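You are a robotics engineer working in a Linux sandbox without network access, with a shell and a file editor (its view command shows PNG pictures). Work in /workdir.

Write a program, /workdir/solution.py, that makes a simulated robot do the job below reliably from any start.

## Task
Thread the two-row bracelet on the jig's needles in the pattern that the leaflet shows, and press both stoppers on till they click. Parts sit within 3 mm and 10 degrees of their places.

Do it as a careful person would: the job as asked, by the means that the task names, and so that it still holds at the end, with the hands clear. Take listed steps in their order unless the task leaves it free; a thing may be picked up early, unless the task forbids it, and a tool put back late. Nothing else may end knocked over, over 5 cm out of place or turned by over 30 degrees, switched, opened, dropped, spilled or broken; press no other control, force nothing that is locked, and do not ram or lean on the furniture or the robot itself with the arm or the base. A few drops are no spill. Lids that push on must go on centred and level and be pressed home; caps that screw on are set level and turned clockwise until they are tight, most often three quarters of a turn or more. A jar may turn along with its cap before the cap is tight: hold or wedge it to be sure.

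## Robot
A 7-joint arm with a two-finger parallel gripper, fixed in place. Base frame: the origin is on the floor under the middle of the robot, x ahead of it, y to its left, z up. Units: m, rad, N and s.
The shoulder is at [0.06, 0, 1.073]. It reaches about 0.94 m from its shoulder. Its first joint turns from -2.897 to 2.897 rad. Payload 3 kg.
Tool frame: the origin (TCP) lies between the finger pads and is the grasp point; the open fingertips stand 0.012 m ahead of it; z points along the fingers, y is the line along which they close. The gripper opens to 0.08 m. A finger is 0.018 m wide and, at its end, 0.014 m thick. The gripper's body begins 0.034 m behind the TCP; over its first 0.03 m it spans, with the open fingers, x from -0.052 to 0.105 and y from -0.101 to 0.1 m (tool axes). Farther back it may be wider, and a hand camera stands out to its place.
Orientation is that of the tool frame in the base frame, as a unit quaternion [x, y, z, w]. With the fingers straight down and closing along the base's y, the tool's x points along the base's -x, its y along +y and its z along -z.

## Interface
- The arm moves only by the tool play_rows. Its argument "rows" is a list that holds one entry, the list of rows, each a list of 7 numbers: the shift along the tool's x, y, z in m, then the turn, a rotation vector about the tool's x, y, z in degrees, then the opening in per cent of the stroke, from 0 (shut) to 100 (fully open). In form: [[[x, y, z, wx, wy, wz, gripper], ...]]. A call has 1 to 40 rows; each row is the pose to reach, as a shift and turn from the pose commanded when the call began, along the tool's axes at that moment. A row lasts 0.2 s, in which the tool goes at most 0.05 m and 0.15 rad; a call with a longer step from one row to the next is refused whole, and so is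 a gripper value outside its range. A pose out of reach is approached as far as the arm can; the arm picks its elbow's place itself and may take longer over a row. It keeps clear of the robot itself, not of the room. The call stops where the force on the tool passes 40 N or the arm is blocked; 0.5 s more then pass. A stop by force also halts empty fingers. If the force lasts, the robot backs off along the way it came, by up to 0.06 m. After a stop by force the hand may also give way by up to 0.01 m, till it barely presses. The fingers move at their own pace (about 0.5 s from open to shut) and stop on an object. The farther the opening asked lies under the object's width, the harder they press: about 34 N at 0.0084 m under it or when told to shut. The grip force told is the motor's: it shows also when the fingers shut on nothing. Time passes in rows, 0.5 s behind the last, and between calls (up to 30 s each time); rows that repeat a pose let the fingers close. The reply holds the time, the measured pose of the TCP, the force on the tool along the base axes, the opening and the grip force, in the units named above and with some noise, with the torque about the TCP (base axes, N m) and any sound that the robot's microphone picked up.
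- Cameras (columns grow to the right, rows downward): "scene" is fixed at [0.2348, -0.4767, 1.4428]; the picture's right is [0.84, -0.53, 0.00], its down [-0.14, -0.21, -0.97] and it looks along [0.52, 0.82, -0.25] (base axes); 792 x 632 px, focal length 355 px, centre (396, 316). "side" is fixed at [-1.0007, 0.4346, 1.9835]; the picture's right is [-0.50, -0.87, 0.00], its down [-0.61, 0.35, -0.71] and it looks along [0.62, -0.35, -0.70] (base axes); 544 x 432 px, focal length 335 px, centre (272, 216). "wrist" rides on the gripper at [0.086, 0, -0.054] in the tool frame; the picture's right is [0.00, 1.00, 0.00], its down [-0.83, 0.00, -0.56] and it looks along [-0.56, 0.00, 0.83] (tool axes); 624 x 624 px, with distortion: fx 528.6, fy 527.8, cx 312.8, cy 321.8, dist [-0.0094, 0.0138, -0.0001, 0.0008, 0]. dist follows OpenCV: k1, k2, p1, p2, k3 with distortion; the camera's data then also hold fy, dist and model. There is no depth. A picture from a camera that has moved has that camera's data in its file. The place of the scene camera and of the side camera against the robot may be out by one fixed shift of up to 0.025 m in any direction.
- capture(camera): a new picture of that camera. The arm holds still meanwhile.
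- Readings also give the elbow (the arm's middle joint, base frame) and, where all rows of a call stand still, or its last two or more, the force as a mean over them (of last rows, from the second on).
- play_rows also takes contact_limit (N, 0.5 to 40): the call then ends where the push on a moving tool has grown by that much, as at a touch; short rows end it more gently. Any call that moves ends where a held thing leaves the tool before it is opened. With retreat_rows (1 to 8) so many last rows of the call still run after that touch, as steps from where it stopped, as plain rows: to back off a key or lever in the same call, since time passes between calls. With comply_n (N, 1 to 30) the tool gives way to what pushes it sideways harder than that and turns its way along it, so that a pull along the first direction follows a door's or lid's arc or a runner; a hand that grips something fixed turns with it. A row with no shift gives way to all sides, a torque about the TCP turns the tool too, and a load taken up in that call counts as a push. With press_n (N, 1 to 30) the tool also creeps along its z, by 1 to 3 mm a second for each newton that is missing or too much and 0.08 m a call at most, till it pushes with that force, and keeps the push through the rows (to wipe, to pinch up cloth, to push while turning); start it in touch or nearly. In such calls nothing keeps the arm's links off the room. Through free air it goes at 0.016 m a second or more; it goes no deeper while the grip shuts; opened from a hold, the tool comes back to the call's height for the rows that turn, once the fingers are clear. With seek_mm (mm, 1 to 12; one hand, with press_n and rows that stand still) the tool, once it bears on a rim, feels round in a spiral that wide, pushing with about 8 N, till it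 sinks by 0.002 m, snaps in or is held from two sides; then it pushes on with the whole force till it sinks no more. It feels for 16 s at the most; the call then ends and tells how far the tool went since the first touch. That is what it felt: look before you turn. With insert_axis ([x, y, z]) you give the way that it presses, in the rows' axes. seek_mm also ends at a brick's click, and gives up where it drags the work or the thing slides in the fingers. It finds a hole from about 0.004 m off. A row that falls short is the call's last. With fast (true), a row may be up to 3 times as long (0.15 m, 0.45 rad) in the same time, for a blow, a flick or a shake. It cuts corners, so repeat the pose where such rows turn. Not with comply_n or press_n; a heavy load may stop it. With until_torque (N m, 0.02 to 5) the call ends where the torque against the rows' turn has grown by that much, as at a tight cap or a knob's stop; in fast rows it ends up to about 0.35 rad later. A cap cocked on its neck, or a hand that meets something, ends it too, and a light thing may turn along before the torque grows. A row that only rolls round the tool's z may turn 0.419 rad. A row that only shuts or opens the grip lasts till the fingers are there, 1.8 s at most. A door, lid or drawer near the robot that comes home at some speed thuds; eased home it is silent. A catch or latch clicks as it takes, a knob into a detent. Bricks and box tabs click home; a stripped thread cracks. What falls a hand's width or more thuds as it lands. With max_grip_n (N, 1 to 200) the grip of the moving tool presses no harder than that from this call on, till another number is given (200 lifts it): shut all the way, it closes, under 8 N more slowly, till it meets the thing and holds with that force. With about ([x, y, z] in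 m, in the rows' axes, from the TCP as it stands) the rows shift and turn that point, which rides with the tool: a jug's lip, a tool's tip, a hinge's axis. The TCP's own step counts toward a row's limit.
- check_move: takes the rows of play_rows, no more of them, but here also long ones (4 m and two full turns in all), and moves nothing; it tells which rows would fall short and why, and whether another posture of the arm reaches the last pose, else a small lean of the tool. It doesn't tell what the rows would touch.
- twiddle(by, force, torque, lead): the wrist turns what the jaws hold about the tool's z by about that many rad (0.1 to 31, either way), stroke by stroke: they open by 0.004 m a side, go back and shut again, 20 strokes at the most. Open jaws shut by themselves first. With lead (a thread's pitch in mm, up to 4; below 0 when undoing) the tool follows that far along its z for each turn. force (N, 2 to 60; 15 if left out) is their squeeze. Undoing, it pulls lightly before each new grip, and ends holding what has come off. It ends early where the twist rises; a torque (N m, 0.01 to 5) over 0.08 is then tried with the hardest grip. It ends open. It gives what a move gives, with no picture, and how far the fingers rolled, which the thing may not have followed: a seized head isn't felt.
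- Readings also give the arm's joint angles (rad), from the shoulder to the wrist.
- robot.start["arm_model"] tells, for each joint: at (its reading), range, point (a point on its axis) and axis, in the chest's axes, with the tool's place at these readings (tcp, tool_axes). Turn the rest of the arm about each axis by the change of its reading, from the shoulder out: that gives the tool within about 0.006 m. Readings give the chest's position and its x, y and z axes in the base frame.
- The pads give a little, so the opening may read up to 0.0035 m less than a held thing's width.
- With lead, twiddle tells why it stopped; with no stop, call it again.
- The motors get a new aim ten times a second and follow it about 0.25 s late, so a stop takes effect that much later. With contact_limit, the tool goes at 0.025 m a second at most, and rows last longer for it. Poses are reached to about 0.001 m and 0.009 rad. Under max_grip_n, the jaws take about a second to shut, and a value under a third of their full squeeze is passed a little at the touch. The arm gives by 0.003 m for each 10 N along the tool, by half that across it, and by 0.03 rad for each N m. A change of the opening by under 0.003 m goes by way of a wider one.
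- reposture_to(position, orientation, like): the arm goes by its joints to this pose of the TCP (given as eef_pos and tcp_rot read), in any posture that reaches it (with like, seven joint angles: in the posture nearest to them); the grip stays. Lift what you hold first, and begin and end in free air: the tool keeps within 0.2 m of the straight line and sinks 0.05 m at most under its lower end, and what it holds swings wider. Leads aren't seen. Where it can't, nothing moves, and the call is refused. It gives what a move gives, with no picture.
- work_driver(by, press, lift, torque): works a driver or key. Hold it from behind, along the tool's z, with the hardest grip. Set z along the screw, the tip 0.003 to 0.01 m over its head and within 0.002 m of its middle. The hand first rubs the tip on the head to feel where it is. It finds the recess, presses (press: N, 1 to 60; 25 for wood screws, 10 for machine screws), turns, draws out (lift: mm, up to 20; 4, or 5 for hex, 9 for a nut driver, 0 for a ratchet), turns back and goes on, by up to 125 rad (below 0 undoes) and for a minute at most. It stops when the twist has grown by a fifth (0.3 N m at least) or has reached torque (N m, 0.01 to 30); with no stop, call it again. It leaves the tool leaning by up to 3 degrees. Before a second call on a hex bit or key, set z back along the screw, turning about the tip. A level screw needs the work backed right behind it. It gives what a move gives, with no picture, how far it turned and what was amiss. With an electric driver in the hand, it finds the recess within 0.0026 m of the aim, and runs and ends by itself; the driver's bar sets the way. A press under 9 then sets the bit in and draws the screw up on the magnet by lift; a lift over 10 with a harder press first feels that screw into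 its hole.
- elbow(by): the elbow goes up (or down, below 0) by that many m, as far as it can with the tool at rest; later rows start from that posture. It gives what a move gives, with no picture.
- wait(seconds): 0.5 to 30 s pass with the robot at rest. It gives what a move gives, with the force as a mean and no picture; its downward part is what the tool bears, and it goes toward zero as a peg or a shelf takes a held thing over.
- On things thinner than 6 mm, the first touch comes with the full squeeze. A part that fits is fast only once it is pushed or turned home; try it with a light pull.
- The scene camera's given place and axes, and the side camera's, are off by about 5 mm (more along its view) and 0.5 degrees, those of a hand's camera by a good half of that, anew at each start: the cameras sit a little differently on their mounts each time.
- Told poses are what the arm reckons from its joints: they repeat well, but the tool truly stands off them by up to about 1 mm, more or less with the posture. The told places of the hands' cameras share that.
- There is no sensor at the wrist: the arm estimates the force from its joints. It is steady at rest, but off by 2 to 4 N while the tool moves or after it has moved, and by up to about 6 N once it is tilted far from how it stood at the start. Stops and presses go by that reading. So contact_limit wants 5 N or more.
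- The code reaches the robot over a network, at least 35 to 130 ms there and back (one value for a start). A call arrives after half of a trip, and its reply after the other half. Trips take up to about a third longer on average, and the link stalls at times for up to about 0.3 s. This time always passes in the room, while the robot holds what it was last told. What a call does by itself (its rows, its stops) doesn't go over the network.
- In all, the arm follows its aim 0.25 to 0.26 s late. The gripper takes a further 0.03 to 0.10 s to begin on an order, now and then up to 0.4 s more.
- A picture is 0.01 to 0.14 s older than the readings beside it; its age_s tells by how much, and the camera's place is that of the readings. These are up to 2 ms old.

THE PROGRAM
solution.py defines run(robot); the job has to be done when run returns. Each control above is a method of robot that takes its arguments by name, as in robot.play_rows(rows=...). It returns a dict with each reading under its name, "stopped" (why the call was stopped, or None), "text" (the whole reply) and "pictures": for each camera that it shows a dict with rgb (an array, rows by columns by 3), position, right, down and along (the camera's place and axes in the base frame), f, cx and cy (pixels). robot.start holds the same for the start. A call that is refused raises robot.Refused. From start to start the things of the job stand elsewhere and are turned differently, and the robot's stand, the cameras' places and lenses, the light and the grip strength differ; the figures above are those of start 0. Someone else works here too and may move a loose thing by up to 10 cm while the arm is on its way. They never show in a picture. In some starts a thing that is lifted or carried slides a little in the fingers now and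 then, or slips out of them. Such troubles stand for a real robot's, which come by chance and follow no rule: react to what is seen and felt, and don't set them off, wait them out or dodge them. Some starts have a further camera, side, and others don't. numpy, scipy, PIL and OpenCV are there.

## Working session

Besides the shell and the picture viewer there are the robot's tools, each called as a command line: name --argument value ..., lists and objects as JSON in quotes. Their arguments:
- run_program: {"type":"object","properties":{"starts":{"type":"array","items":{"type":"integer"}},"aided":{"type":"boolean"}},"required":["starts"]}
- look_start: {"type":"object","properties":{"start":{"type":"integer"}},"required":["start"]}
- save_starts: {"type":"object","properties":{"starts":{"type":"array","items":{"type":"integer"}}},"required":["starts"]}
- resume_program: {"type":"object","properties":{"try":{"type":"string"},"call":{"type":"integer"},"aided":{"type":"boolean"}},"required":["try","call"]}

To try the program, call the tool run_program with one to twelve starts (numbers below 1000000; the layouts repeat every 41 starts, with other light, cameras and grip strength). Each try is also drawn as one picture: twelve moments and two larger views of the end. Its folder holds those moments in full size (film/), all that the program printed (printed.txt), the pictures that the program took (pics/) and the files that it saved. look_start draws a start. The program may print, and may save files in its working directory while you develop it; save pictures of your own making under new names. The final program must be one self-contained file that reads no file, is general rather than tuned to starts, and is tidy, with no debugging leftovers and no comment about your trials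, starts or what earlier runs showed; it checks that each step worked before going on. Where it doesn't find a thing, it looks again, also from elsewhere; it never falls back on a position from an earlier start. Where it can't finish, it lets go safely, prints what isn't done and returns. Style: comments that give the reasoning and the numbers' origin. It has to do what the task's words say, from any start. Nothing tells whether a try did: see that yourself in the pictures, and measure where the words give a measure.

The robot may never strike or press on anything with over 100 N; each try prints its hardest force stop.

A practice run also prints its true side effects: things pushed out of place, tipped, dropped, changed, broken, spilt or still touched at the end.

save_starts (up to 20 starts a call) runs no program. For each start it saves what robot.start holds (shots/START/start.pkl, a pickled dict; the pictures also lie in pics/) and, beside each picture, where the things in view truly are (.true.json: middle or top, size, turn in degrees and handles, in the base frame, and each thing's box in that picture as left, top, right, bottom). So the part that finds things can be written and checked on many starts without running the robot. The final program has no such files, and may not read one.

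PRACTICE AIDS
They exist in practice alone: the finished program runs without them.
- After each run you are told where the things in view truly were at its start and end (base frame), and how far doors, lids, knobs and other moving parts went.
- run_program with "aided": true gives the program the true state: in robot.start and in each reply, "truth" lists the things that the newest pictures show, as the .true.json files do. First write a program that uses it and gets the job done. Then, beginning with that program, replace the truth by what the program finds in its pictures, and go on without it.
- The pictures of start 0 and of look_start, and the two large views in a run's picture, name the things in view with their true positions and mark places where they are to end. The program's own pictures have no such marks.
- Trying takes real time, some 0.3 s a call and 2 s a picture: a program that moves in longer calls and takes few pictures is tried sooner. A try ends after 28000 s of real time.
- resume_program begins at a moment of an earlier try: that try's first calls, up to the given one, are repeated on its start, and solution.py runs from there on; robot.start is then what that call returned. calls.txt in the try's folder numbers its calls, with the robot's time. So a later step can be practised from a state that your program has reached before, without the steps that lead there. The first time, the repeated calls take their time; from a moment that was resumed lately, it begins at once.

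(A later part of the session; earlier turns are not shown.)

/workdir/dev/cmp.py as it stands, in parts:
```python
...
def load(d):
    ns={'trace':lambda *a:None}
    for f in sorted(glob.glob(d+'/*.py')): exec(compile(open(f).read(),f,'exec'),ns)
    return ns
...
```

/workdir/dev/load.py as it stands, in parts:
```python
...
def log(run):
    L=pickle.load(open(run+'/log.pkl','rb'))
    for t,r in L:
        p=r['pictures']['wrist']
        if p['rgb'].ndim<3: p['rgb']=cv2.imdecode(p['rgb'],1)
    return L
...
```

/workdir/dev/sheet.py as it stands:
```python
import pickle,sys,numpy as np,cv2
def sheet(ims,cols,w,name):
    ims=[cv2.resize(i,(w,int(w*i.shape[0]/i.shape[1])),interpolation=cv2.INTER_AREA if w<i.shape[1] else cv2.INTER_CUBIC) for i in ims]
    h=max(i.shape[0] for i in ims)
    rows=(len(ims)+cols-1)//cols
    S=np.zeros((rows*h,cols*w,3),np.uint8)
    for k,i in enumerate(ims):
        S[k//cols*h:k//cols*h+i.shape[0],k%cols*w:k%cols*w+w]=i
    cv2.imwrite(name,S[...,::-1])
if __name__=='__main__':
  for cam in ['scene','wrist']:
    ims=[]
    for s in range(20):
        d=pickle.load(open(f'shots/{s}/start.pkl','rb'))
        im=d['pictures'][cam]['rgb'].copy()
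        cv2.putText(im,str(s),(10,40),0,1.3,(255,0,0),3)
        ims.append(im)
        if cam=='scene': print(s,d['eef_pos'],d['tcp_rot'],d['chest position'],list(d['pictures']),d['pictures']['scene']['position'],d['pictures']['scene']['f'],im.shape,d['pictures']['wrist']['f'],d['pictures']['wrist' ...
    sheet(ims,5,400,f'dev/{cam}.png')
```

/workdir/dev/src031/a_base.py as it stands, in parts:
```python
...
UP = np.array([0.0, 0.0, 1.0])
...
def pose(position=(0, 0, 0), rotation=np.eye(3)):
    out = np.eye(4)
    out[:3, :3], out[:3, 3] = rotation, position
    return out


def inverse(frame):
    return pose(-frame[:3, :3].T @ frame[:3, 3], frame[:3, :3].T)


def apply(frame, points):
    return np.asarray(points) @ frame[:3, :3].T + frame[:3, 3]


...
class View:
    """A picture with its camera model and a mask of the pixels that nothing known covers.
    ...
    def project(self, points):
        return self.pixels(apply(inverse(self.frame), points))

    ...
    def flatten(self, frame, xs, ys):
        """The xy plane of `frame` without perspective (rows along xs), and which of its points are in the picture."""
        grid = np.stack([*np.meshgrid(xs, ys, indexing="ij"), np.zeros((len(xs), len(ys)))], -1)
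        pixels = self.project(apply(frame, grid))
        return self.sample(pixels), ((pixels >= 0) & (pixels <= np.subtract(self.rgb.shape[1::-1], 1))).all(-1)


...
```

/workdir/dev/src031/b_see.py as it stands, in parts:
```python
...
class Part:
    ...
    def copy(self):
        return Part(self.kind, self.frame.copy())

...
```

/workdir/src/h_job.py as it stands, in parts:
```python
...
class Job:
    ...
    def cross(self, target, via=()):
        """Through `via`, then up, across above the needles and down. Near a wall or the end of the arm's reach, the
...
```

run_program --starts '[127,86,51,98,150,135]'

```text
start 127: the program ran to its end; ended at 163 s after 130 calls; force stops 0; side effects: none; picture: runs/046_start127/film.png
truly, at the start (base frame, m): end bar middle [0.396, 0.324, 0.745], turned 85.0 degrees; cream barrel bead middle [0.342, 0.475, 0.747], turned -30.0 degrees; spacer bar middle [0.519, 0.263, 0.748], turned 64.0 degrees; spacer bar middle [0.699, 0.314, 0.744], turned 98.0 degrees; teal barrel bead middle [0.331, 0.315, 0.747], turned 133.0 degrees; spacer bar middle [0.629, 0.339, 0.744], turned -141.0 degrees; spacer bar middle [0.291, 0.373, 0.744], turned -139.0 degrees; end bar middle [0.388, 0.25, 0.745], turned 9.0 degrees; bead stopper middle [0.664, 0.039, 0.747], turned -39.0 degrees; bead stopper middle [0.537, 0.179, 0.751], turned -148.0 degrees; barrel bead tray middle [0.208, 0.575, 0.745], turned -45.0 degrees; leaflet middle [0.606, 0.606, 0.873], turned -45.0 degrees; two-hole bar tray middle [0.591, 0.192, 0.745], turned -45.0 degrees
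truly, at the end (base frame, m): end bar middle [0.396, 0.324, 0.745], turned 85.0 degrees; teal barrel bead middle [0.175, 0.408, 0.747], turned 4.0 degrees; cream barrel bead middle [0.342, 0.475, 0.747], turned -30.0 degrees; spacer bar middle [0.519, 0.263, 0.748], turned 64.0 degrees; spacer bar middle [0.699, 0.314, 0.744], turned 98.0 degrees; teal barrel bead middle [0.331, 0.315, 0.747], turned 133.0 degrees; orange barrel bead middle [0.356, 0.61, 0.747], turned -10.0 degrees; spacer bar middle [0.629, 0.339, 0.744], turned -141.0 degrees; spacer bar middle [0.231, 0.357, 0.744], turned -141.0 degrees; cream barrel bead middle [0.224, 0.39, 0.747], turned -106.0 degrees; end bar middle [0.388, 0.25, 0.745], turned 9.0 degrees; bead stopper middle [0.664, 0.039, 0.747], turned -39.0 degrees; bead stopper middle [0.537, 0.179, 0.751], turned -148.0 degrees; pink barrel bead middle [0.242, 0.541, 0.751], turned -45.0 degrees; leaflet middle [0.606, 0.606, 0.873], turned -45.0 degrees; blue barrel bead middle [0.245, 0.612, 0.751], turned -45.0 degrees
table 735.57 fix [-1.88 -4.2   7.99]
needles False [np.float64(923.9), 0.2, (np.float64(923.9), 2.7, None), (np.float64(923.9), 4.3, None), (np.float64(923.9), 7.4, None)] fine 923.9
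needles90 False [np.float64(920.9), -1.5, (np.float64(921.0), 0.6, None), (np.float64(920.9), 3.1, None), (np.float64(920.9), 5.3, None)] fine 920.75
(90, -20) [-0.03  0.18] [-0.21  0.5   0.26]
(90, -10) [ 0.07 -0.01] [-0.3  -0.02  0.09]
(90, 0) [ 0.62 -0.19] [-0.22  0.26 -0.06]
(90, 10) [-0.24 -0.08] [-0.09 -0.2  -0.13]
(90, 25) [-1.03  0.46] [-0.18 -0.39 -0.  ]
(90, 10) [-0.02 -0.34] [ 0.01 -0.15  0.04]
(90, 0) [ 0.01 -0.41] [-0.31 -0.1   0.06]
(90, -10) [ 0.09 -0.11] [-0.5   0.28 -0.03]
(90, -20) [-0.71  0.41] [-0.37  0.07  0.17]
(0, -20) [ 3.52 -2.69] [ 0.4   0.16 -0.19]
(0, 0) [-0.33 -0.08] [ 0.12 -0.13 -0.04]
(0, 25) [-2.15  3.19] [-0.35 -0.39  0.05]
mat-0.12 False [np.float64(753.5), 0.0, (np.float64(753.5), 1.9, None), (np.float64(753.4), 4.6, None), (np.float64(753.4), 7.4, None)] fine 753.26
mat0.12 False [np.float64(753.5), -0.7, (np.float64(753.3), 2.2, None), (np.float64(753.3), 5.6, None), (np.float64(753.3), 8.7, None)] fine 753.34

start 86: the program ran to its end; ended at 180 s after 142 calls; force stops 0; side effects: none; picture: runs/046_start86/film.png
truly, at the start (base frame, m): end bar middle [0.396, 0.324, 0.745], turned 85.0 degrees; teal barrel bead middle [0.175, 0.408, 0.747], turned 4.0 degrees; cream barrel bead middle [0.342, 0.475, 0.747], turned -30.0 degrees; spacer bar middle [0.519, 0.263, 0.748], turned 64.0 degrees; cream barrel bead middle [0.074, 0.523, 0.747], turned 78.0 degrees; orange barrel bead middle [0.281, 0.742, 0.747], turned -69.0 degrees; spacer bar middle [0.699, 0.314, 0.744], turned 98.0 degrees; orange barrel bead middle [0.009, 0.605, 0.747], turned -45.0 degrees; teal barrel bead middle [0.331, 0.315, 0.747], turned 133.0 degrees; spacer bar middle [0.629, 0.339, 0.744], turned -141.0 degrees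; orange barrel bead middle [0.208, 0.588, 0.751], turned 139.0 degrees; cream barrel bead middle [0.028, 0.654, 0.747], turned 144.0 degrees; spacer bar middle [0.291, 0.373, 0.744], turned -139.0 degrees; cream barrel bead middle [0.224, 0.39, 0.747], turned -106.0 degrees; end bar middle [0.388, 0.25, 0.745], turned 9.0 degrees; bead stopper middle [0.664, 0.039, 0.747], turned -39.0 degrees
truly, at the end (base frame, m): end bar middle [0.396, 0.324, 0.745], turned 85.0 degrees; teal barrel bead middle [0.175, 0.408, 0.747], turned 4.0 degrees; cream barrel bead middle [0.342, 0.475, 0.747], turned -30.0 degrees; spacer bar middle [0.519, 0.263, 0.748], turned 64.0 degrees; spacer bar middle [0.699, 0.314, 0.744], turned 98.0 degrees; teal barrel bead middle [0.331, 0.315, 0.747], turned 133.0 degrees; orange barrel bead middle [0.356, 0.61, 0.747], turned -10.0 degrees; spacer bar middle [0.629, 0.339, 0.744], turned -141.0 degrees; orange barrel bead middle [0.208, 0.588, 0.751], turned 139.0 degrees; spacer bar middle [0.291, 0.373, 0.744], turned -139.0 degrees; cream barrel bead middle [0.224, 0.39, 0.747], turned -106.0 degrees; end bar middle [0.388, 0.25, 0.745], turned 9.0 degrees; bead stopper middle [0.537, 0.179, 0.751], turned -148.0 degrees; pink barrel bead middle [0.242, 0.541, 0.751], turned -45.0 degrees; leaflet middle [0.606, 0.606, 0.873], turned -45.0 degrees; blue barrel bead middle [0.245, 0.612, 0.751], turned -45.0 degrees
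table 740.02 fix [ 2.71 -5.06 -2.65]
needles False [np.float64(923.4), 0.7, (np.float64(923.4), 2.5, None), (np.float64(923.4), 5.0, None), (np.float64(923.4), 7.2, None)] fine 923.46
needles90 False [np.float64(920.7), 0.2, (np.float64(920.7), 2.7, None), (np.float64(920.7), 4.9, None), (np.float64(920.7), 6.9, None)] fine 920.73
(90, -20) [-0.28 -0.07] [-0.17 -0.18  0.1 ]
(90, -10) [-0.19 -0.16] [-0.07 -0.21  0.11]
(90, 0) [0.17 0.17] [ 0.16 -0.11 -0.04]
(90, 10) [0.06 0.39] [ 0.18 -0.14 -0.06]
(90, 25) [0.   0.23] [ 0.03 -0.11 -0.37]
(90, 10) [ 0.27 -0.16] [-0.03 -0.08 -0.09]
(90, 0) [0.37 0.07] [ 0.06 -0.18 -0.02]
(90, -10) [-0.13 -0.34] [-0.08  0.16  0.2 ]
(90, -20) [-0.01 -0.29] [-0.03  0.19  0.06]
(0, -20) [ 0.17 -0.38] [0.46 0.26 0.17]
(0, 0) [0.25 0.28] [ 0.29 -0.21  0.22]
(0, 25) [0.17 1.05] [ 0.06 -0.07  0.2 ]
mat-0.12 False [np.float64(752.4), 0.7, (np.float64(752.4), 3.3, None), (np.float64(752.4), 6.1, None), (np.float64(752.4), 8.8, None)] fine 752.33
mat0.12 False [np.float64(752.4), 0.4, (np.float64(752.4), 2.8, None), (np.float64(752.4), 5.6, None), (np.float64(752.4), 8.3, None)] fine 752.37

start 51: the program ran to its end; ended at 165 s after 126 calls; force stops 1, the hardest at 40 N; side effects: none; picture: runs/046_start51/film.png
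truly, at the start (base frame, m): end bar middle [0.577, -0.271, 0.749], turned 107.0 degrees; teal barrel bead middle [0.459, 0.055, 0.747], turned -150.0 degrees; cream barrel bead middle [0.457, 0.359, 0.751], turned -108.0 degrees; spacer bar middle [0.56, -0.213, 0.748], turned -28.0 degrees; cream barrel bead middle [0.583, 0.333, 0.751], turned -40.0 degrees; orange barrel bead middle [0.403, 0.415, 0.747], turned -104.0 degrees; spacer bar middle [0.518, -0.081, 0.744], turned -113.0 degrees; orange barrel bead middle [0.496, 0.175, 0.751], turned 42.0 degrees; teal barrel bead middle [0.507, 0.11, 0.747], turned -147.0 degrees; teal barrel bead middle [0.632, 0.449, 0.747], turned 114.0 degrees; orange barrel bead middle [0.557, 0.123, 0.747], turned 41.0 degrees; spacer bar middle [0.453, -0.051, 0.744], turned 39.0 degrees; orange barrel bead middle [0.638, 0.262, 0.747], turned -180.0 degrees; cream barrel bead middle [0.432, 0.46, 0.747], turned 87.0 degrees; spacer bar middle [0.386, 0.056, 0.744], turned -27.0 degrees; cream barrel bead middle [0.406, 0.155, 0.747], turned 154.0 degrees
truly, at the end (base frame, m): end bar middle [0.577, -0.271, 0.749], turned 107.0 degrees; teal barrel bead middle [0.459, 0.055, 0.747], turned -150.0 degrees; cream barrel bead middle [0.457, 0.359, 0.751], turned -108.0 degrees; spacer bar middle [0.56, -0.213, 0.748], turned -28.0 degrees; cream barrel bead middle [0.583, 0.333, 0.751], turned -40.0 degrees; orange barrel bead middle [0.403, 0.415, 0.747], turned -104.0 degrees; spacer bar middle [0.518, -0.081, 0.744], turned -113.0 degrees; orange barrel bead middle [0.496, 0.175, 0.751], turned 42.0 degrees; teal barrel bead middle [0.507, 0.11, 0.747], turned -147.0 degrees; teal barrel bead middle [0.632, 0.449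, 0.747], turned 114.0 degrees; orange barrel bead middle [0.557, 0.123, 0.747], turned 41.0 degrees; spacer bar middle [0.453, -0.051, 0.744], turned 39.0 degrees; orange barrel bead middle [0.638, 0.262, 0.747], turned -180.0 degrees; cream barrel bead middle [0.432, 0.46, 0.747], turned 87.0 degrees; spacer bar middle [0.386, 0.056, 0.744], turned -27.0 degrees; cream barrel bead middle [0.406, 0.155, 0.747], turned 154.0 degrees
table 741.42 fix [-2.24 -2.14  3.61]
needles False [np.float64(924.2), 1.0, (np.float64(924.1), 3.3, None), (np.float64(924.1), 5.7, None), (np.float64(924.1), 7.8, None)] fine 923.91
needles90 False [np.float64(924.0), 0.6, (np.float64(924.0), 3.0, None), (np.float64(924.0), 4.8, None), (np.float64(923.9), 6.5, None)] fine 924.1
(90, -20) [0.25 0.03] [-0.16  0.16  0.25]
(90, -10) [ 0.41 -0.41] [-0.01  0.19 -0.02]
(90, 0) [-0.13 -0.47] [-0.3   0.15  0.18]
(90, 10) [ 0.   -0.34] [-0.14  0.03 -0.18]
(90, 25) [-0.96  0.19] [-0.58 -0.34 -0.13]
(90, 10) [-0.27 -0.2 ] [-0.04 -0.16  0.2 ]
(90, 0) [ 0.04 -0.04] [-0.27  0.22  0.11]
(90, -10) [ 0.15 -0.06] [ 0.16 -0.13  0.56]
(90, -20) [ 0.14 -0.04] [0.11 0.41 0.1 ]
(0, -20) [0.88 0.65] [ 0.23 -0.34 -0.1 ]
(0, 0) [ 0.19 -0.35] [ 0.35 -0.21 -0.03]
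(0, 25) [-0.4   0.19] [-0.31 -0.45  0.04]
mat-0.12 False [np.float64(753.5), -1.1, (np.float64(752.7), 2.0, None), (np.float64(752.7), 5.5, None), (np.float64(752.7), 8.3, None)] fine 752.86
mat0.12 False [np.float64(753.1), 0.7, (np.float64(753.1), 2.5, None), (np.float64(753.0), 5.9, None), (np.float64(753.0), 9.6, None)] fine 753.1

start 98: the program ran to its end; ended at 160 s after 128 calls; force stops 0; side effects: none; picture: runs/046_start98/film.png
truly, at the start (base frame, m): end bar middle [0.76, -0.201, 0.745], turned 145.0 degrees; teal barrel bead middle [0.557, 0.171, 0.747], turned 116.0 degrees; cream barrel bead middle [0.613, 0.329, 0.751], turned -5.0 degrees; spacer bar middle [0.723, -0.093, 0.744], turned 51.0 degrees; cream barrel bead middle [0.74, 0.313, 0.747], turned -67.0 degrees; orange barrel bead middle [0.465, 0.068, 0.747], turned -39.0 degrees; spacer bar middle [0.525, 0.089, 0.744], turned 153.0 degrees; orange barrel bead middle [0.656, 0.462, 0.751], turned -22.0 degrees; teal barrel bead middle [0.578, 0.515, 0.751], turned 103.0 degrees; teal barrel bead middle [0.46, 0.127, 0.747], turned -79.0 degrees; orange barrel bead middle [0.519, 0.297, 0.751], turned -93.0 degrees; spacer bar middle [0.689, -0.315, 0.744], turned -173.0 degrees; orange barrel bead middle [0.749, 0.369, 0.747], turned -158.0 degrees; cream barrel bead middle [0.473, 0.22, 0.747], turned -62.0 degrees; spacer bar middle [0.593, -0.001, 0.744], turned 153.0 degrees; cream barrel bead middle [0.719, 0.525, 0.747], turned -21.0 degrees
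truly, at the end (base frame, m): end bar middle [0.76, -0.201, 0.745], turned 145.0 degrees; teal barrel bead middle [0.557, 0.171, 0.747], turned 116.0 degrees; cream barrel bead middle [0.613, 0.329, 0.751], turned -5.0 degrees; spacer bar middle [0.723, -0.093, 0.744], turned 51.0 degrees; cream barrel bead middle [0.74, 0.313, 0.747], turned -67.0 degrees; orange barrel bead middle [0.465, 0.068, 0.747], turned -39.0 degrees; spacer bar middle [0.525, 0.089, 0.744], turned 153.0 degrees; teal barrel bead middle [0.46, 0.127, 0.747], turned -79.0 degrees; orange barrel bead middle [0.519, 0.297, 0.751], turned -93.0 degrees; spacer bar middle [0.689, -0.315, 0.744], turned -173.0 degrees; orange barrel bead middle [0.749, 0.369, 0.747], turned -158.0 degrees; cream barrel bead middle [0.473, 0.22, 0.747], turned -62.0 degrees; spacer bar middle [0.593, -0.001, 0.744], turned 153.0 degrees; teal barrel bead middle [0.71, 0.274, 0.747], turned 87.0 degrees; end bar middle [0.58, -0.206, 0.749], turned -4.0 degrees; bead stopper middle [0.477, -0.172, 0.747], turned 108.0 degrees
table 739.14 fix [-1.74 -0.35  2.78]
needles False [np.float64(923.2), 0.1, (np.float64(923.2), 2.1, None), (np.float64(923.2), 4.5, None), (np.float64(923.2), 6.3, None)] fine 923.25
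needles90 False [np.float64(920.8), -0.8, (np.float64(921.1), -1.0, None), (np.float64(920.6), 1.2, None), (np.float64(920.5), 4.1, None)] fine 920.63
(90, -20) [0.06 0.22] [0.1  0.16 0.33]
(90, -10) [0.25 0.2 ] [ 0.1   0.21 -0.16]
(90, 0) [0.43 0.33] [ 0.25  0.05 -0.1 ]
(90, 10) [0.78 0.04] [0.28 0.16 0.27]
(90, 25) [ 0.48 -0.  ] [ 0.31 -0.22  0.18]
(90, 10) [ 0.39 -0.12] [0.02 0.06 0.23]
(90, 0) [ 0.4  -0.37] [-0.02  0.17  0.3 ]
(90, -10) [0.22 0.15] [-0.1   0.32 -0.04]
(90, -20) [0.11 0.01] [0.14 0.44 0.11]
(0, -20) [-0.76 -0.81] [-0.03 -0.02 -0.06]
(0, 0) [-0.6  -0.89] [0.14 0.28 0.08]
(0, 25) [-0.    1.44] [-0.66  0.26 -0.03]
mat-0.12 False [np.float64(752.3), 0.0, (np.float64(752.3), 2.3, None), (np.float64(752.3), 5.6, None), (np.float64(752.3), 8.2, None)] fine 752.44
mat0.12 False [np.float64(752.4), -0.1, (np.float64(752.4), 2.0, None), (np.float64(752.4), 4.3, None), (np.float64(752.4), 6.7, None)] fine 752.5

start 150: the program ran to its end; ended at 178 s after 132 calls; force stops 0; side effects: none; picture: runs/046_start150/film.png
truly, at the start (base frame, m): end bar middle [0.362, -0.173, 0.745], turned 51.0 degrees; teal barrel bead middle [0.881, -0.018, 0.747], turned 159.0 degrees; cream barrel bead middle [0.64, 0.152, 0.747], turned 141.0 degrees; spacer bar middle [0.262, -0.384, 0.748], turned -67.0 degrees; cream barrel bead middle [0.575, 0.083, 0.747], turned 59.0 degrees; orange barrel bead middle [0.503, 0.022, 0.747], turned 15.0 degrees; spacer bar middle [0.427, -0.191, 0.744], turned -48.0 degrees; orange barrel bead middle [0.778, 0.135, 0.747], turned -30.0 degrees; teal barrel bead middle [0.765, -0.133, 0.747], turned 51.0 degrees; teal barrel bead middle [0.405, -0.116, 0.747], turned -18.0 degrees; orange barrel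 bead middle [0.538, -0.123, 0.747], turned -116.0 degrees; spacer bar middle [0.218, -0.305, 0.744], turned -111.0 degrees; orange barrel bead middle [0.706, 0.204, 0.747], turned 21.0 degrees; cream barrel bead middle [0.483, -0.109, 0.747], turned -87.0 degrees; spacer bar middle [0.475, -0.056, 0.744], turned 157.0 degrees; cream barrel bead middle [0.822, -0.076, 0.747], turned 119.0 degrees
truly, at the end (base frame, m): end bar middle [0.362, -0.173, 0.745], turned 51.0 degrees; teal barrel bead middle [0.881, -0.018, 0.747], turned 159.0 degrees; cream barrel bead middle [0.64, 0.152, 0.747], turned 141.0 degrees; spacer bar middle [0.262, -0.384, 0.748], turned -67.0 degrees; cream barrel bead middle [0.575, 0.083, 0.747], turned 59.0 degrees; orange barrel bead middle [0.503, 0.022, 0.747], turned 15.0 degrees; spacer bar middle [0.427, -0.191, 0.744], turned -48.0 degrees; orange barrel bead middle [0.778, 0.135, 0.747], turned -30.0 degrees; teal barrel bead middle [0.765, -0.133, 0.747], turned 51.0 degrees; teal barrel bead middle [0.405, -0.116, 0.747], turned -18.0 degrees; orange barrel bead middle [0.538, -0.123, 0.747], turned -116.0 degrees; spacer bar middle [0.218, -0.305, 0.744], turned -111.0 degrees; orange barrel bead middle [0.706, 0.204, 0.747], turned 21.0 degrees; cream barrel bead middle [0.483, -0.109, 0.747], turned -87.0 degrees; spacer bar middle [0.475, -0.056, 0.744], turned 157.0 degrees; cream barrel bead middle [0.822, -0.076, 0.747], turned 119.0 degrees
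table 741.28 fix [ 0.79 -1.75  6.05]
needles False [np.float64(923.7), 0.2, (np.float64(923.7), 2.8, None), (np.float64(923.7), 5.2, None), (np.float64(923.7), 7.3, None)] fine 923.72
needles90 False [np.float64(923.8), 2.2, (np.float64(923.8), 4.4, None), (np.float64(923.8), 6.7, None), (np.float64(923.8), 9.1, None)] fine 924.0
(90, -20) [ 0.4  -0.36] [0.1  0.25 0.26]
(90, -10) [0.54 0.48] [-0.13  0.11  0.3 ]
(90, 0) [-0.44 -0.07] [-0.14  0.29 -0.21]
(90, 10) [-0.07  0.02] [-0.14  0.19  0.09]
(90, 25) [-0.34 -0.01] [-0.33  0.2   0.06]
(90, 10) [0.06 0.46] [-0.23 -0.04  0.01]
(90, 0) [ 0.3 -0.3] [0.3  0.37 0.02]
(90, -10) [0.52 0.06] [0.06 0.05 0.46]
(90, -20) [ 0.07 -0.52] [-0.1   0.46  0.6 ]
(0, -20) [1.11 0.94] [-0.3  -0.23  0.1 ]
(0, 0) [ 0.54 -0.05] [-0.23 -0.04 -0.44]
(0, 25) [ 0.48 -0.05] [-0.23  0.06 -0.29]
mat-0.12 False [np.float64(752.4), -0.1, (np.float64(752.4), 3.2, None), (np.float64(752.4), 6.3, None), (np.float64(752.4), 9.3, None)] fine 752.89
mat0.12 False [np.float64(752.9), -0.7, (np.float64(752.9), 2.0, None), (np.float64(752.9), 4.8, None), (np.float64(752.9), 7.5, None)] fine 752.66

start 135: the program ran to its end; ended at 160 s after 124 calls; force stops 2, the hardest at 56 N; side effects: none; picture: runs/046_start135/film.png
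truly, at the start (base frame, m): end bar middle [0.674, -0.27, 0.745], turned 81.0 degrees; teal barrel bead middle [0.569, 0.136, 0.747], turned 107.0 degrees; spacer bar middle [0.417, -0.067, 0.744], turned 5.0 degrees; spacer bar middle [0.443, 0.079, 0.744], turned 146.0 degrees; orange barrel bead middle [0.492, 0.112, 0.747], turned -114.0 degrees; spacer bar middle [0.56, -0.255, 0.748], turned -52.0 degrees; spacer bar middle [0.46, -0.009, 0.744], turned 167.0 degrees; end bar middle [0.392, -0.021, 0.745], turned 35.0 degrees; bead stopper middle [0.528, -0.397, 0.747], turned -177.0 degrees; bead stopper middle [0.689, -0.174, 0.747], turned -37.0 degrees; two-hole bar tray middle [0.521, -0.236, 0.745], turned -92.0 degrees; leaflet middle [0.822, 0.036, 0.873], turned -90.0 degrees
truly, at the end (base frame, m): end bar middle [0.674, -0.27, 0.745], turned 81.0 degrees; teal barrel bead middle [0.569, 0.136, 0.747], turned 107.0 degrees; spacer bar middle [0.417, -0.067, 0.744], turned 5.0 degrees; orange barrel bead middle [0.656, 0.246, 0.747], turned 172.0 degrees; spacer bar middle [0.443, 0.079, 0.744], turned 146.0 degrees; orange barrel bead middle [0.492, 0.112, 0.747], turned -114.0 degrees; orange barrel bead middle [0.698, 0.318, 0.747], turned -46.0 degrees; spacer bar middle [0.56, -0.255, 0.748], turned -52.0 degrees; orange barrel bead middle [0.415, 0.12, 0.747], turned -152.0 degrees; cream barrel bead middle [0.411, 0.175, 0.747], turned -106.0 degrees; spacer bar middle [0.46, -0.009, 0.744], turned 167.0 degrees; cream barrel bead middle [0.561, 0.212, 0.751], turned 158.0 degrees; teal barrel bead middle [0.381, 0.224, 0.747], turned -126.0 degrees; end bar middle [0.392, -0.021, 0.745], turned 35.0 degrees; bead stopper middle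 [0.528, -0.397, 0.747], turned -177.0 degrees; bead stopper middle [0.689, -0.174, 0.747], turned -37.0 degrees
table 740.66 fix [-1.09 -2.77  4.27]
needles False [np.float64(923.9), -0.4, (np.float64(923.8), 2.2, None), (np.float64(923.8), 4.0, None), (np.float64(923.8), 6.5, None)] fine 923.79
needles90 False [np.float64(921.1), 0.6, (np.float64(921.1), 2.6, None), (np.float64(921.1), 5.0, None), (np.float64(921.1), 7.1, None)] fine 921.25
(90, -20) [-0.3   0.33] [-0.04  0.25  0.11]
(90, -10) [-0.03  0.14] [ 0.14  0.12 -0.09]
(90, 0) [0.47 0.34] [ 0.35 -0.11  0.14]
(90, 10) [-0.07  0.03] [-0.12  0.18 -0.13]
(90, 25) [-0.57 -0.55] [-0.21  0.28  0.01]
(90, 10) [-0.27  0.11] [-0.04  0.1  -0.01]
(90, 0) [-0.01  0.1 ] [ 0.06  0.02 -0.24]
(90, -10) [0.12 0.08] [ 0.18  0.18 -0.07]
(90, -20) [-0.12 -0.24] [-0.06  0.68  0.02]
(0, -20) [0.73 0.72] [ 0.08 -0.11 -0.23]
(0, 0) [0.41 0.17] [ 0.37 -0.01 -0.13]
(0, 25) [0.23 0.21] [-0.31 -0.03  0.09]
mat-0.12 False [np.float64(753.0), -0.5, (np.float64(753.0), 1.3, None), (np.float64(753.0), 4.4, None), (np.float64(753.0), 7.2, None)] fine 752.79
mat0.12 False [np.float64(858.5), -2.6, (np.float64(858.6), 0.2, None), (np.float64(858.4), 2.9, None), (np.float64(857.9), 4.2, None)] fine 858.13
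```

```bash
cd /workdir && cat dev/heldtruth.py; cat dev/missview.py | head -40; grep -c MISS runs/0[34]*/trace.txt | grep -v ':0'; python - <<'E'
exec(open('dev/load.py').read())
L=log('runs/045_start128')
for t,r in L:
    if t.endswith('above'): print(t,r.get('truth')); break
E
```

```text
exec(open('dev/load.py').read())
L=log(sys.argv[1]); ims=[]
for i in map(int,sys.argv[3].split(',')):
    t,r=L[i]; v=getview(r,0); ax=level_axes(v.tool)
    near=[x for x in r['truth'] if re.search(sys.argv[2],x['name'])]
    x=min(near,key=lambda x:np.linalg.norm(np.array(x['centre'])-v.tool[:3,3]))
    print(i,t,x['name'],'true-tcp',(np.array(x['centre'])-v.tool[:3,3])@ax*1e3,'abs',x['centre'],'tilt',x.get('tilt'),'yaw',x.get('yaw'),'held',(apply(v.tool,r['held'][:3,3])-v.tool[:3,3])@ax*1e3 if 'held' in r else None)
    p=Part(sys.argv[4],v.tool@r['held'] if 'held' in r else pose(x['centre']))
    ims.append(crop(v,p,90,400,f'{i} {t}'))
sheet(ims,min(4,len(ims)),400,'dev/a.png')
exec(open('dev/load.py').read())
run=sys.argv[1]; x,y=float(sys.argv[2]),float(sys.argv[3]); idx=range(int(sys.argv[4]),int(sys.argv[5])+1); kind=sys.argv[6]
L=log(run); room=getroom(L); ims=[]
for i in idx:
    t,r=L[i]; v=getview(r,10); spot=apply(room.jig,[x*MM,y*MM,7.4*MM]); p=Part(kind,pose(spot))
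    px=v.project(spot)
    if not ((px>0)&(px<624)).all(): continue
    c=[f for f in candidates(v,room.jig) if np.hypot(f[1]-x*MM,f[2]-y*MM)<8*MM]
    q=fit_resting(v,room,kind,pose(spot)); g=shade(v,q,room.white)
    print(i,t,px.round(),'steep %.2f sight %.2f'%(steepness(v,p),in_sight(v,p)),[(b,round(s,2)) for b,_,_,_,s in c],'sup %.2f bore %.2f'%(q.support,q.bore),nearest(g),round(g[kind],2))
    ims.append(crop(v,p,50,300,str(i)))
cv2.imwrite('dev/a.png',np.hstack(ims)[...,::-1])
runs/030_start50/trace.txt:2
runs/031_start61/trace.txt:10
runs/031_start62/trace.txt:4
runs/032_start61/trace.txt:2
runs/032_start63/trace.txt:2
runs/045_start130/trace.txt:1
above [{'name': 'end bar', 'centre': [0.345, -0.043, 0.745], 'size': [0.039, 0.014, 0.01], 'yaw': 118.0, 'tilt': 0, 'foot_top_z': [0.74, 0.75]}, {'name': 'teal barrel bead', 'centre': [0.599, 0.684, 0.747], 'size': [0.018, 0.018, 0.015], 'yaw': -36.0, 'tilt': 0, 'foot_top_z': [0.74, 0.755]}, {'name': 'cream barrel bead', 'centre': [0.432, 0.327, 0.747], 'size': [0.018, 0.018, 0.015], 'yaw': 147.0, 'tilt': 0, 'foot_top_z': [0.74, 0.755]}, {'name': 'spacer bar', 'centre': [0.389, 0.258, 0.744], 'size': [0.039, 0.012, 0.008], 'yaw': -155.0, 'tilt': 0, 'foot_top_z': [0.74, 0.748]}, {'name': 'cream barrel bead', 'centre': [0.513, 0.354, 0.747], 'size': [0.018, 0.018, 0.015], 'yaw': 77.0, 'tilt': 0, 'foot_top_z': [0.74, 0.755]}, {'name': 'orange barrel bead', 'centre': [0.346, 0.286, 0.747], 'size': [0.018, 0.018, 0.015], 'yaw': -12.0, 'tilt': 0, 'foot_top_z': [0.74, 0.755]}, {'name': 'spacer bar', 'centre': [0.557, -0.148, 0.744], 'size': [0.039, 0.012, 0.008], 'yaw': 4.0, 'tilt': 0, 'foot_top_z': [0.74, 0.748]}, {'name': 'orange barrel bead', 'centre': [0.655, 0.568, 0.747], 'size': [0.018, 0.018, 0.015], 'yaw': 14.0, 'tilt':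 0, 'foot_top_z': [0.74, 0.755]}, {'name': 'teal barrel bead', 'centre': [0.454, 0.369, 0.747], 'size': [0.018, 0.018, 0.015], 'yaw': 111.0, 'tilt': 0, 'foot_top_z': [0.74, 0.755]}, {'name': 'teal barrel bead', 'centre': [0.343, 0.57, 0.747], 'size': [0.018, 0.018, 0.015], 'yaw': -44.0, 'tilt': 0, 'foot_top_z': [0.74, 0.755]}, {'name': 'orange barrel bead', 'centre': [0.373, 0.364, 0.747], 'size': [0.018, 0.018, 0.015], 'yaw': -140.0, 'tilt': 0, 'foot_top_z': [0.74, 0.755]}, {'name': 'spacer bar', 'centre': [0.339, 0.032, 0.744], 'size': [0.039, 0.012, 0.008], 'yaw': -40.0, 'tilt': 0, 'foot_top_z': [0.74, 0.748]}, {'name': 'orange barrel bead', 'centre': [0.337, 0.474, 0.747], 'size': [0.018, 0.018, 0.015], 'yaw': 66.0, 'tilt': 0, 'foot_top_z': [0.74, 0.755]}, {'name': 'cream barrel bead', 'centre': [0.359, 0.729, 0.747], 'size': [0.018, 0.018, 0.015], 'yaw': 9.0, 'tilt': 0, 'foot_top_z': [0.74, 0.755]}, {'name': 'spacer bar', 'centre': [0.639, 0.053, 0.744], 'size': [0.039, 0.012, 0.008], 'yaw': 144.0, 'tilt': 0, 'foot_top_z': [0.74, 0.748]}, {'name': 'cream barrel bead', 'centre': [0.64, 0.49, 0.747], 'size': [0.018, 0.018, 0.015], 'yaw': 43.0, 'tilt': 0, 'foot_top_z': [0.74, 0.755]}]
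```

```bash
cd /workdir && cat > dev/needleview.py <<'E'
exec(open('dev/load.py').read())
ims=[]
for run in sys.argv[1:]:
    L=log(run); jig=L[0][1]['jig']
    fix=[r for t,r in L if t=='leaf'][0]['fix']
    cal=[r for t,r in L if t=='cal']
    for r in [cal[i] for i in (1,2,4,8)]:
        v=View(r['pictures']['wrist'],fix)
        tips=apply(jig,np.array([[0,y,z] for y in (-.01,.01) for z in (0.171,0.165,0.155,0.14)]))
        px=v.project(tips); c=np.round(px.mean(0)).astype(int); R=70;k=3
        im=cv2.getRectSubPix(v.rgb.astype(np.uint8),(2*R,2*R),(c[0]-.5,c[1]-.5)); im=cv2.resize(im,None,fx=k,fy=k,interpolation=cv2.INTER_CUBIC)
        for p in px: q=(p-(c-R)+.5)*k-.5; cv2.circle(im,(int(q[0]*16),int(q[1]*16)),24,(255,0,255),-1,cv2.LINE_AA,4)
        cv2.putText(im,run[5:],(2,12),0,.45,(255,255,0),1); ims.append(im)
sheet(ims,4,400,'dev/a.png')
E
python dev/needleview.py runs/045_start127 runs/032_start61 runs/044_start86
```

```text
(no output)
```

View /workdir/dev/a.png

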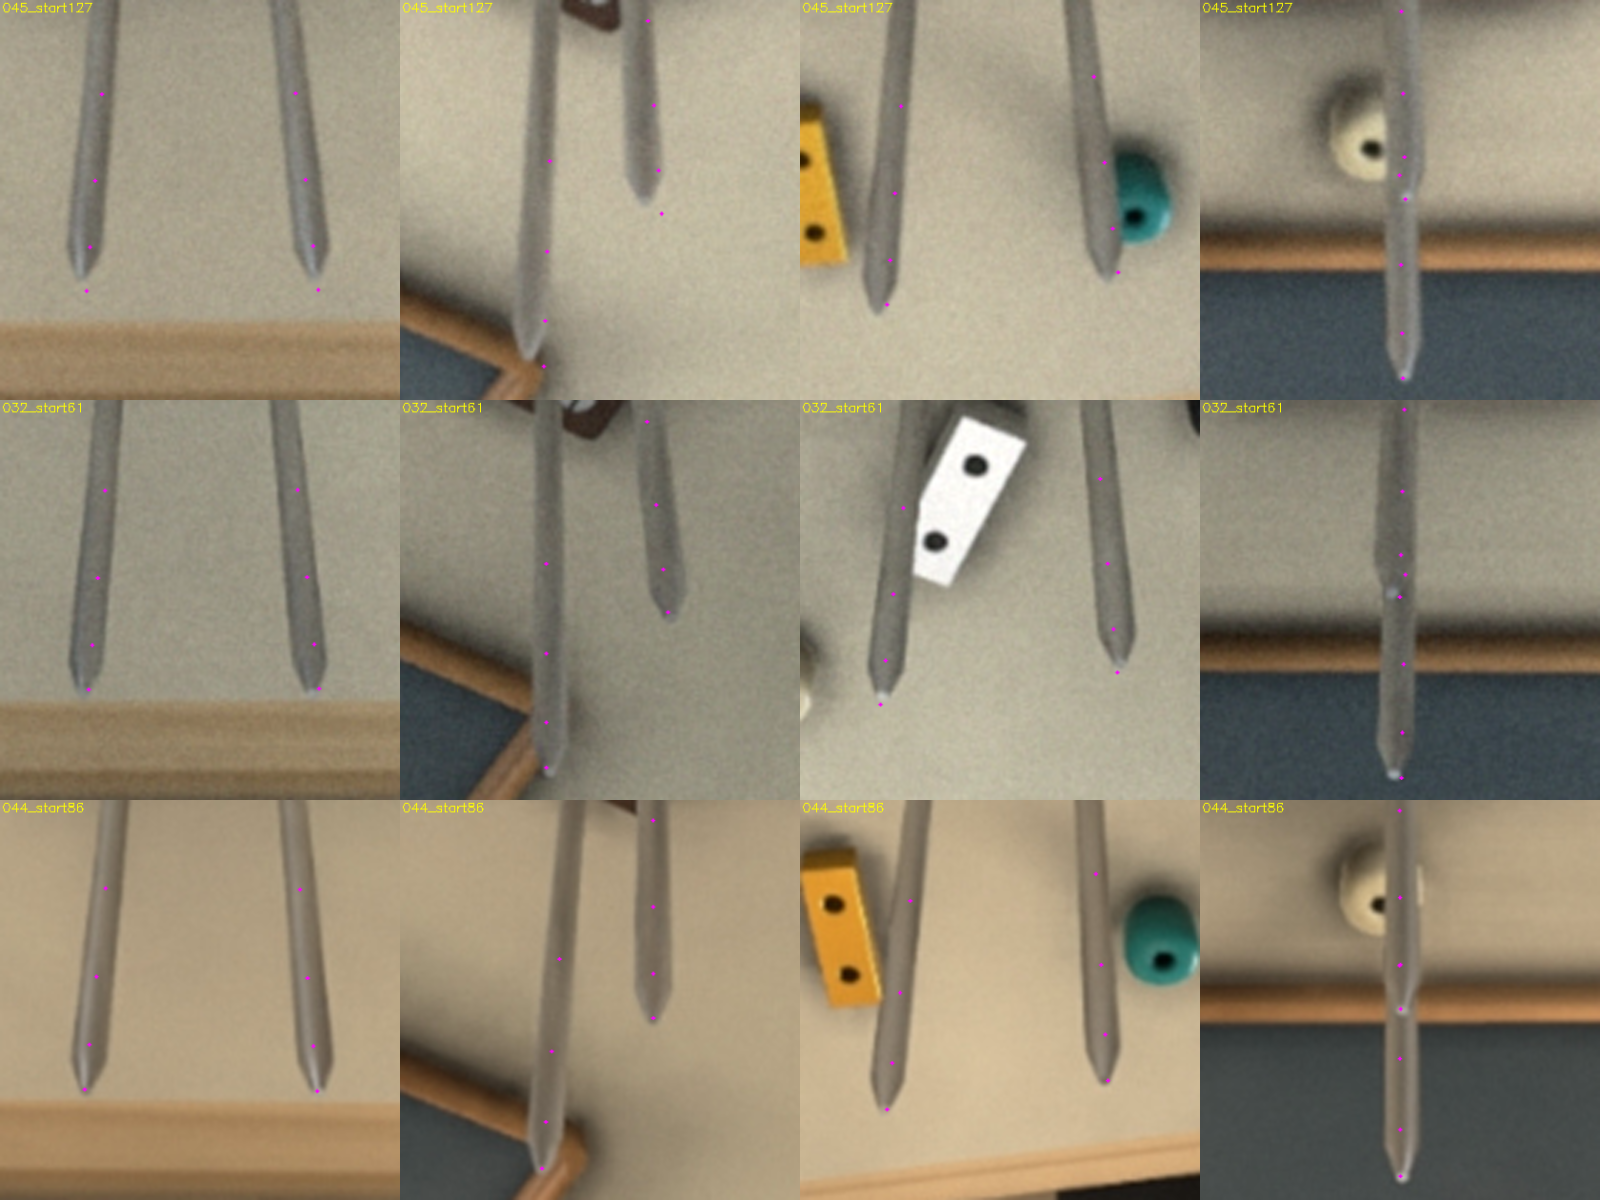

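```bash
cd /workdir && cat > dev/tipshape.py <<'E'
exec(open('dev/load.py').read())
ims=[]
for run in sys.argv[1:]:
    L=log(run); jig=L[0][1]['jig']
    fix=[r for t,r in L if t=='leaf'][0]['fix']
    cal=[r for t,r in L if t=='cal']
    fr=[r for t,r in L if t.endswith('front')]
    for r in [cal[1],cal[3],fr[-4]]:
        v=View(r['pictures']['wrist'],fix)
        eye=apply(inverse(jig),v.frame[:3,3]); 
        y=0.01; d=eye-[0,y,0.171]; side=np.cross(UP,d); side/=np.linalg.norm(side)
        # plane through needle axis facing camera
        fr_=jig@pose([0,y,0],np.c_[UP,side,np.cross(UP,side)])
        xs=np.arange(0.176,0.156,-0.00004); ys=np.arange(-0.005,0.005,0.00004)
        im,_=v.flatten(fr_,xs,ys); im=np.clip(im,0,255).astype(np.uint8).copy()
        for k in range(0,500,25): im[k,:8]=(255,0,255)
        for k in range(0,250,25): im[-8:,k]=(255,0,255)
        im[125,:30]=(255,255,0)
        ims.append(im)
cv2.imwrite('dev/a.png',np.hstack(ims)[...,::-1])
E
python dev/tipshape.py runs/044_start86 runs/045_start126
```

```text
(no output)
```

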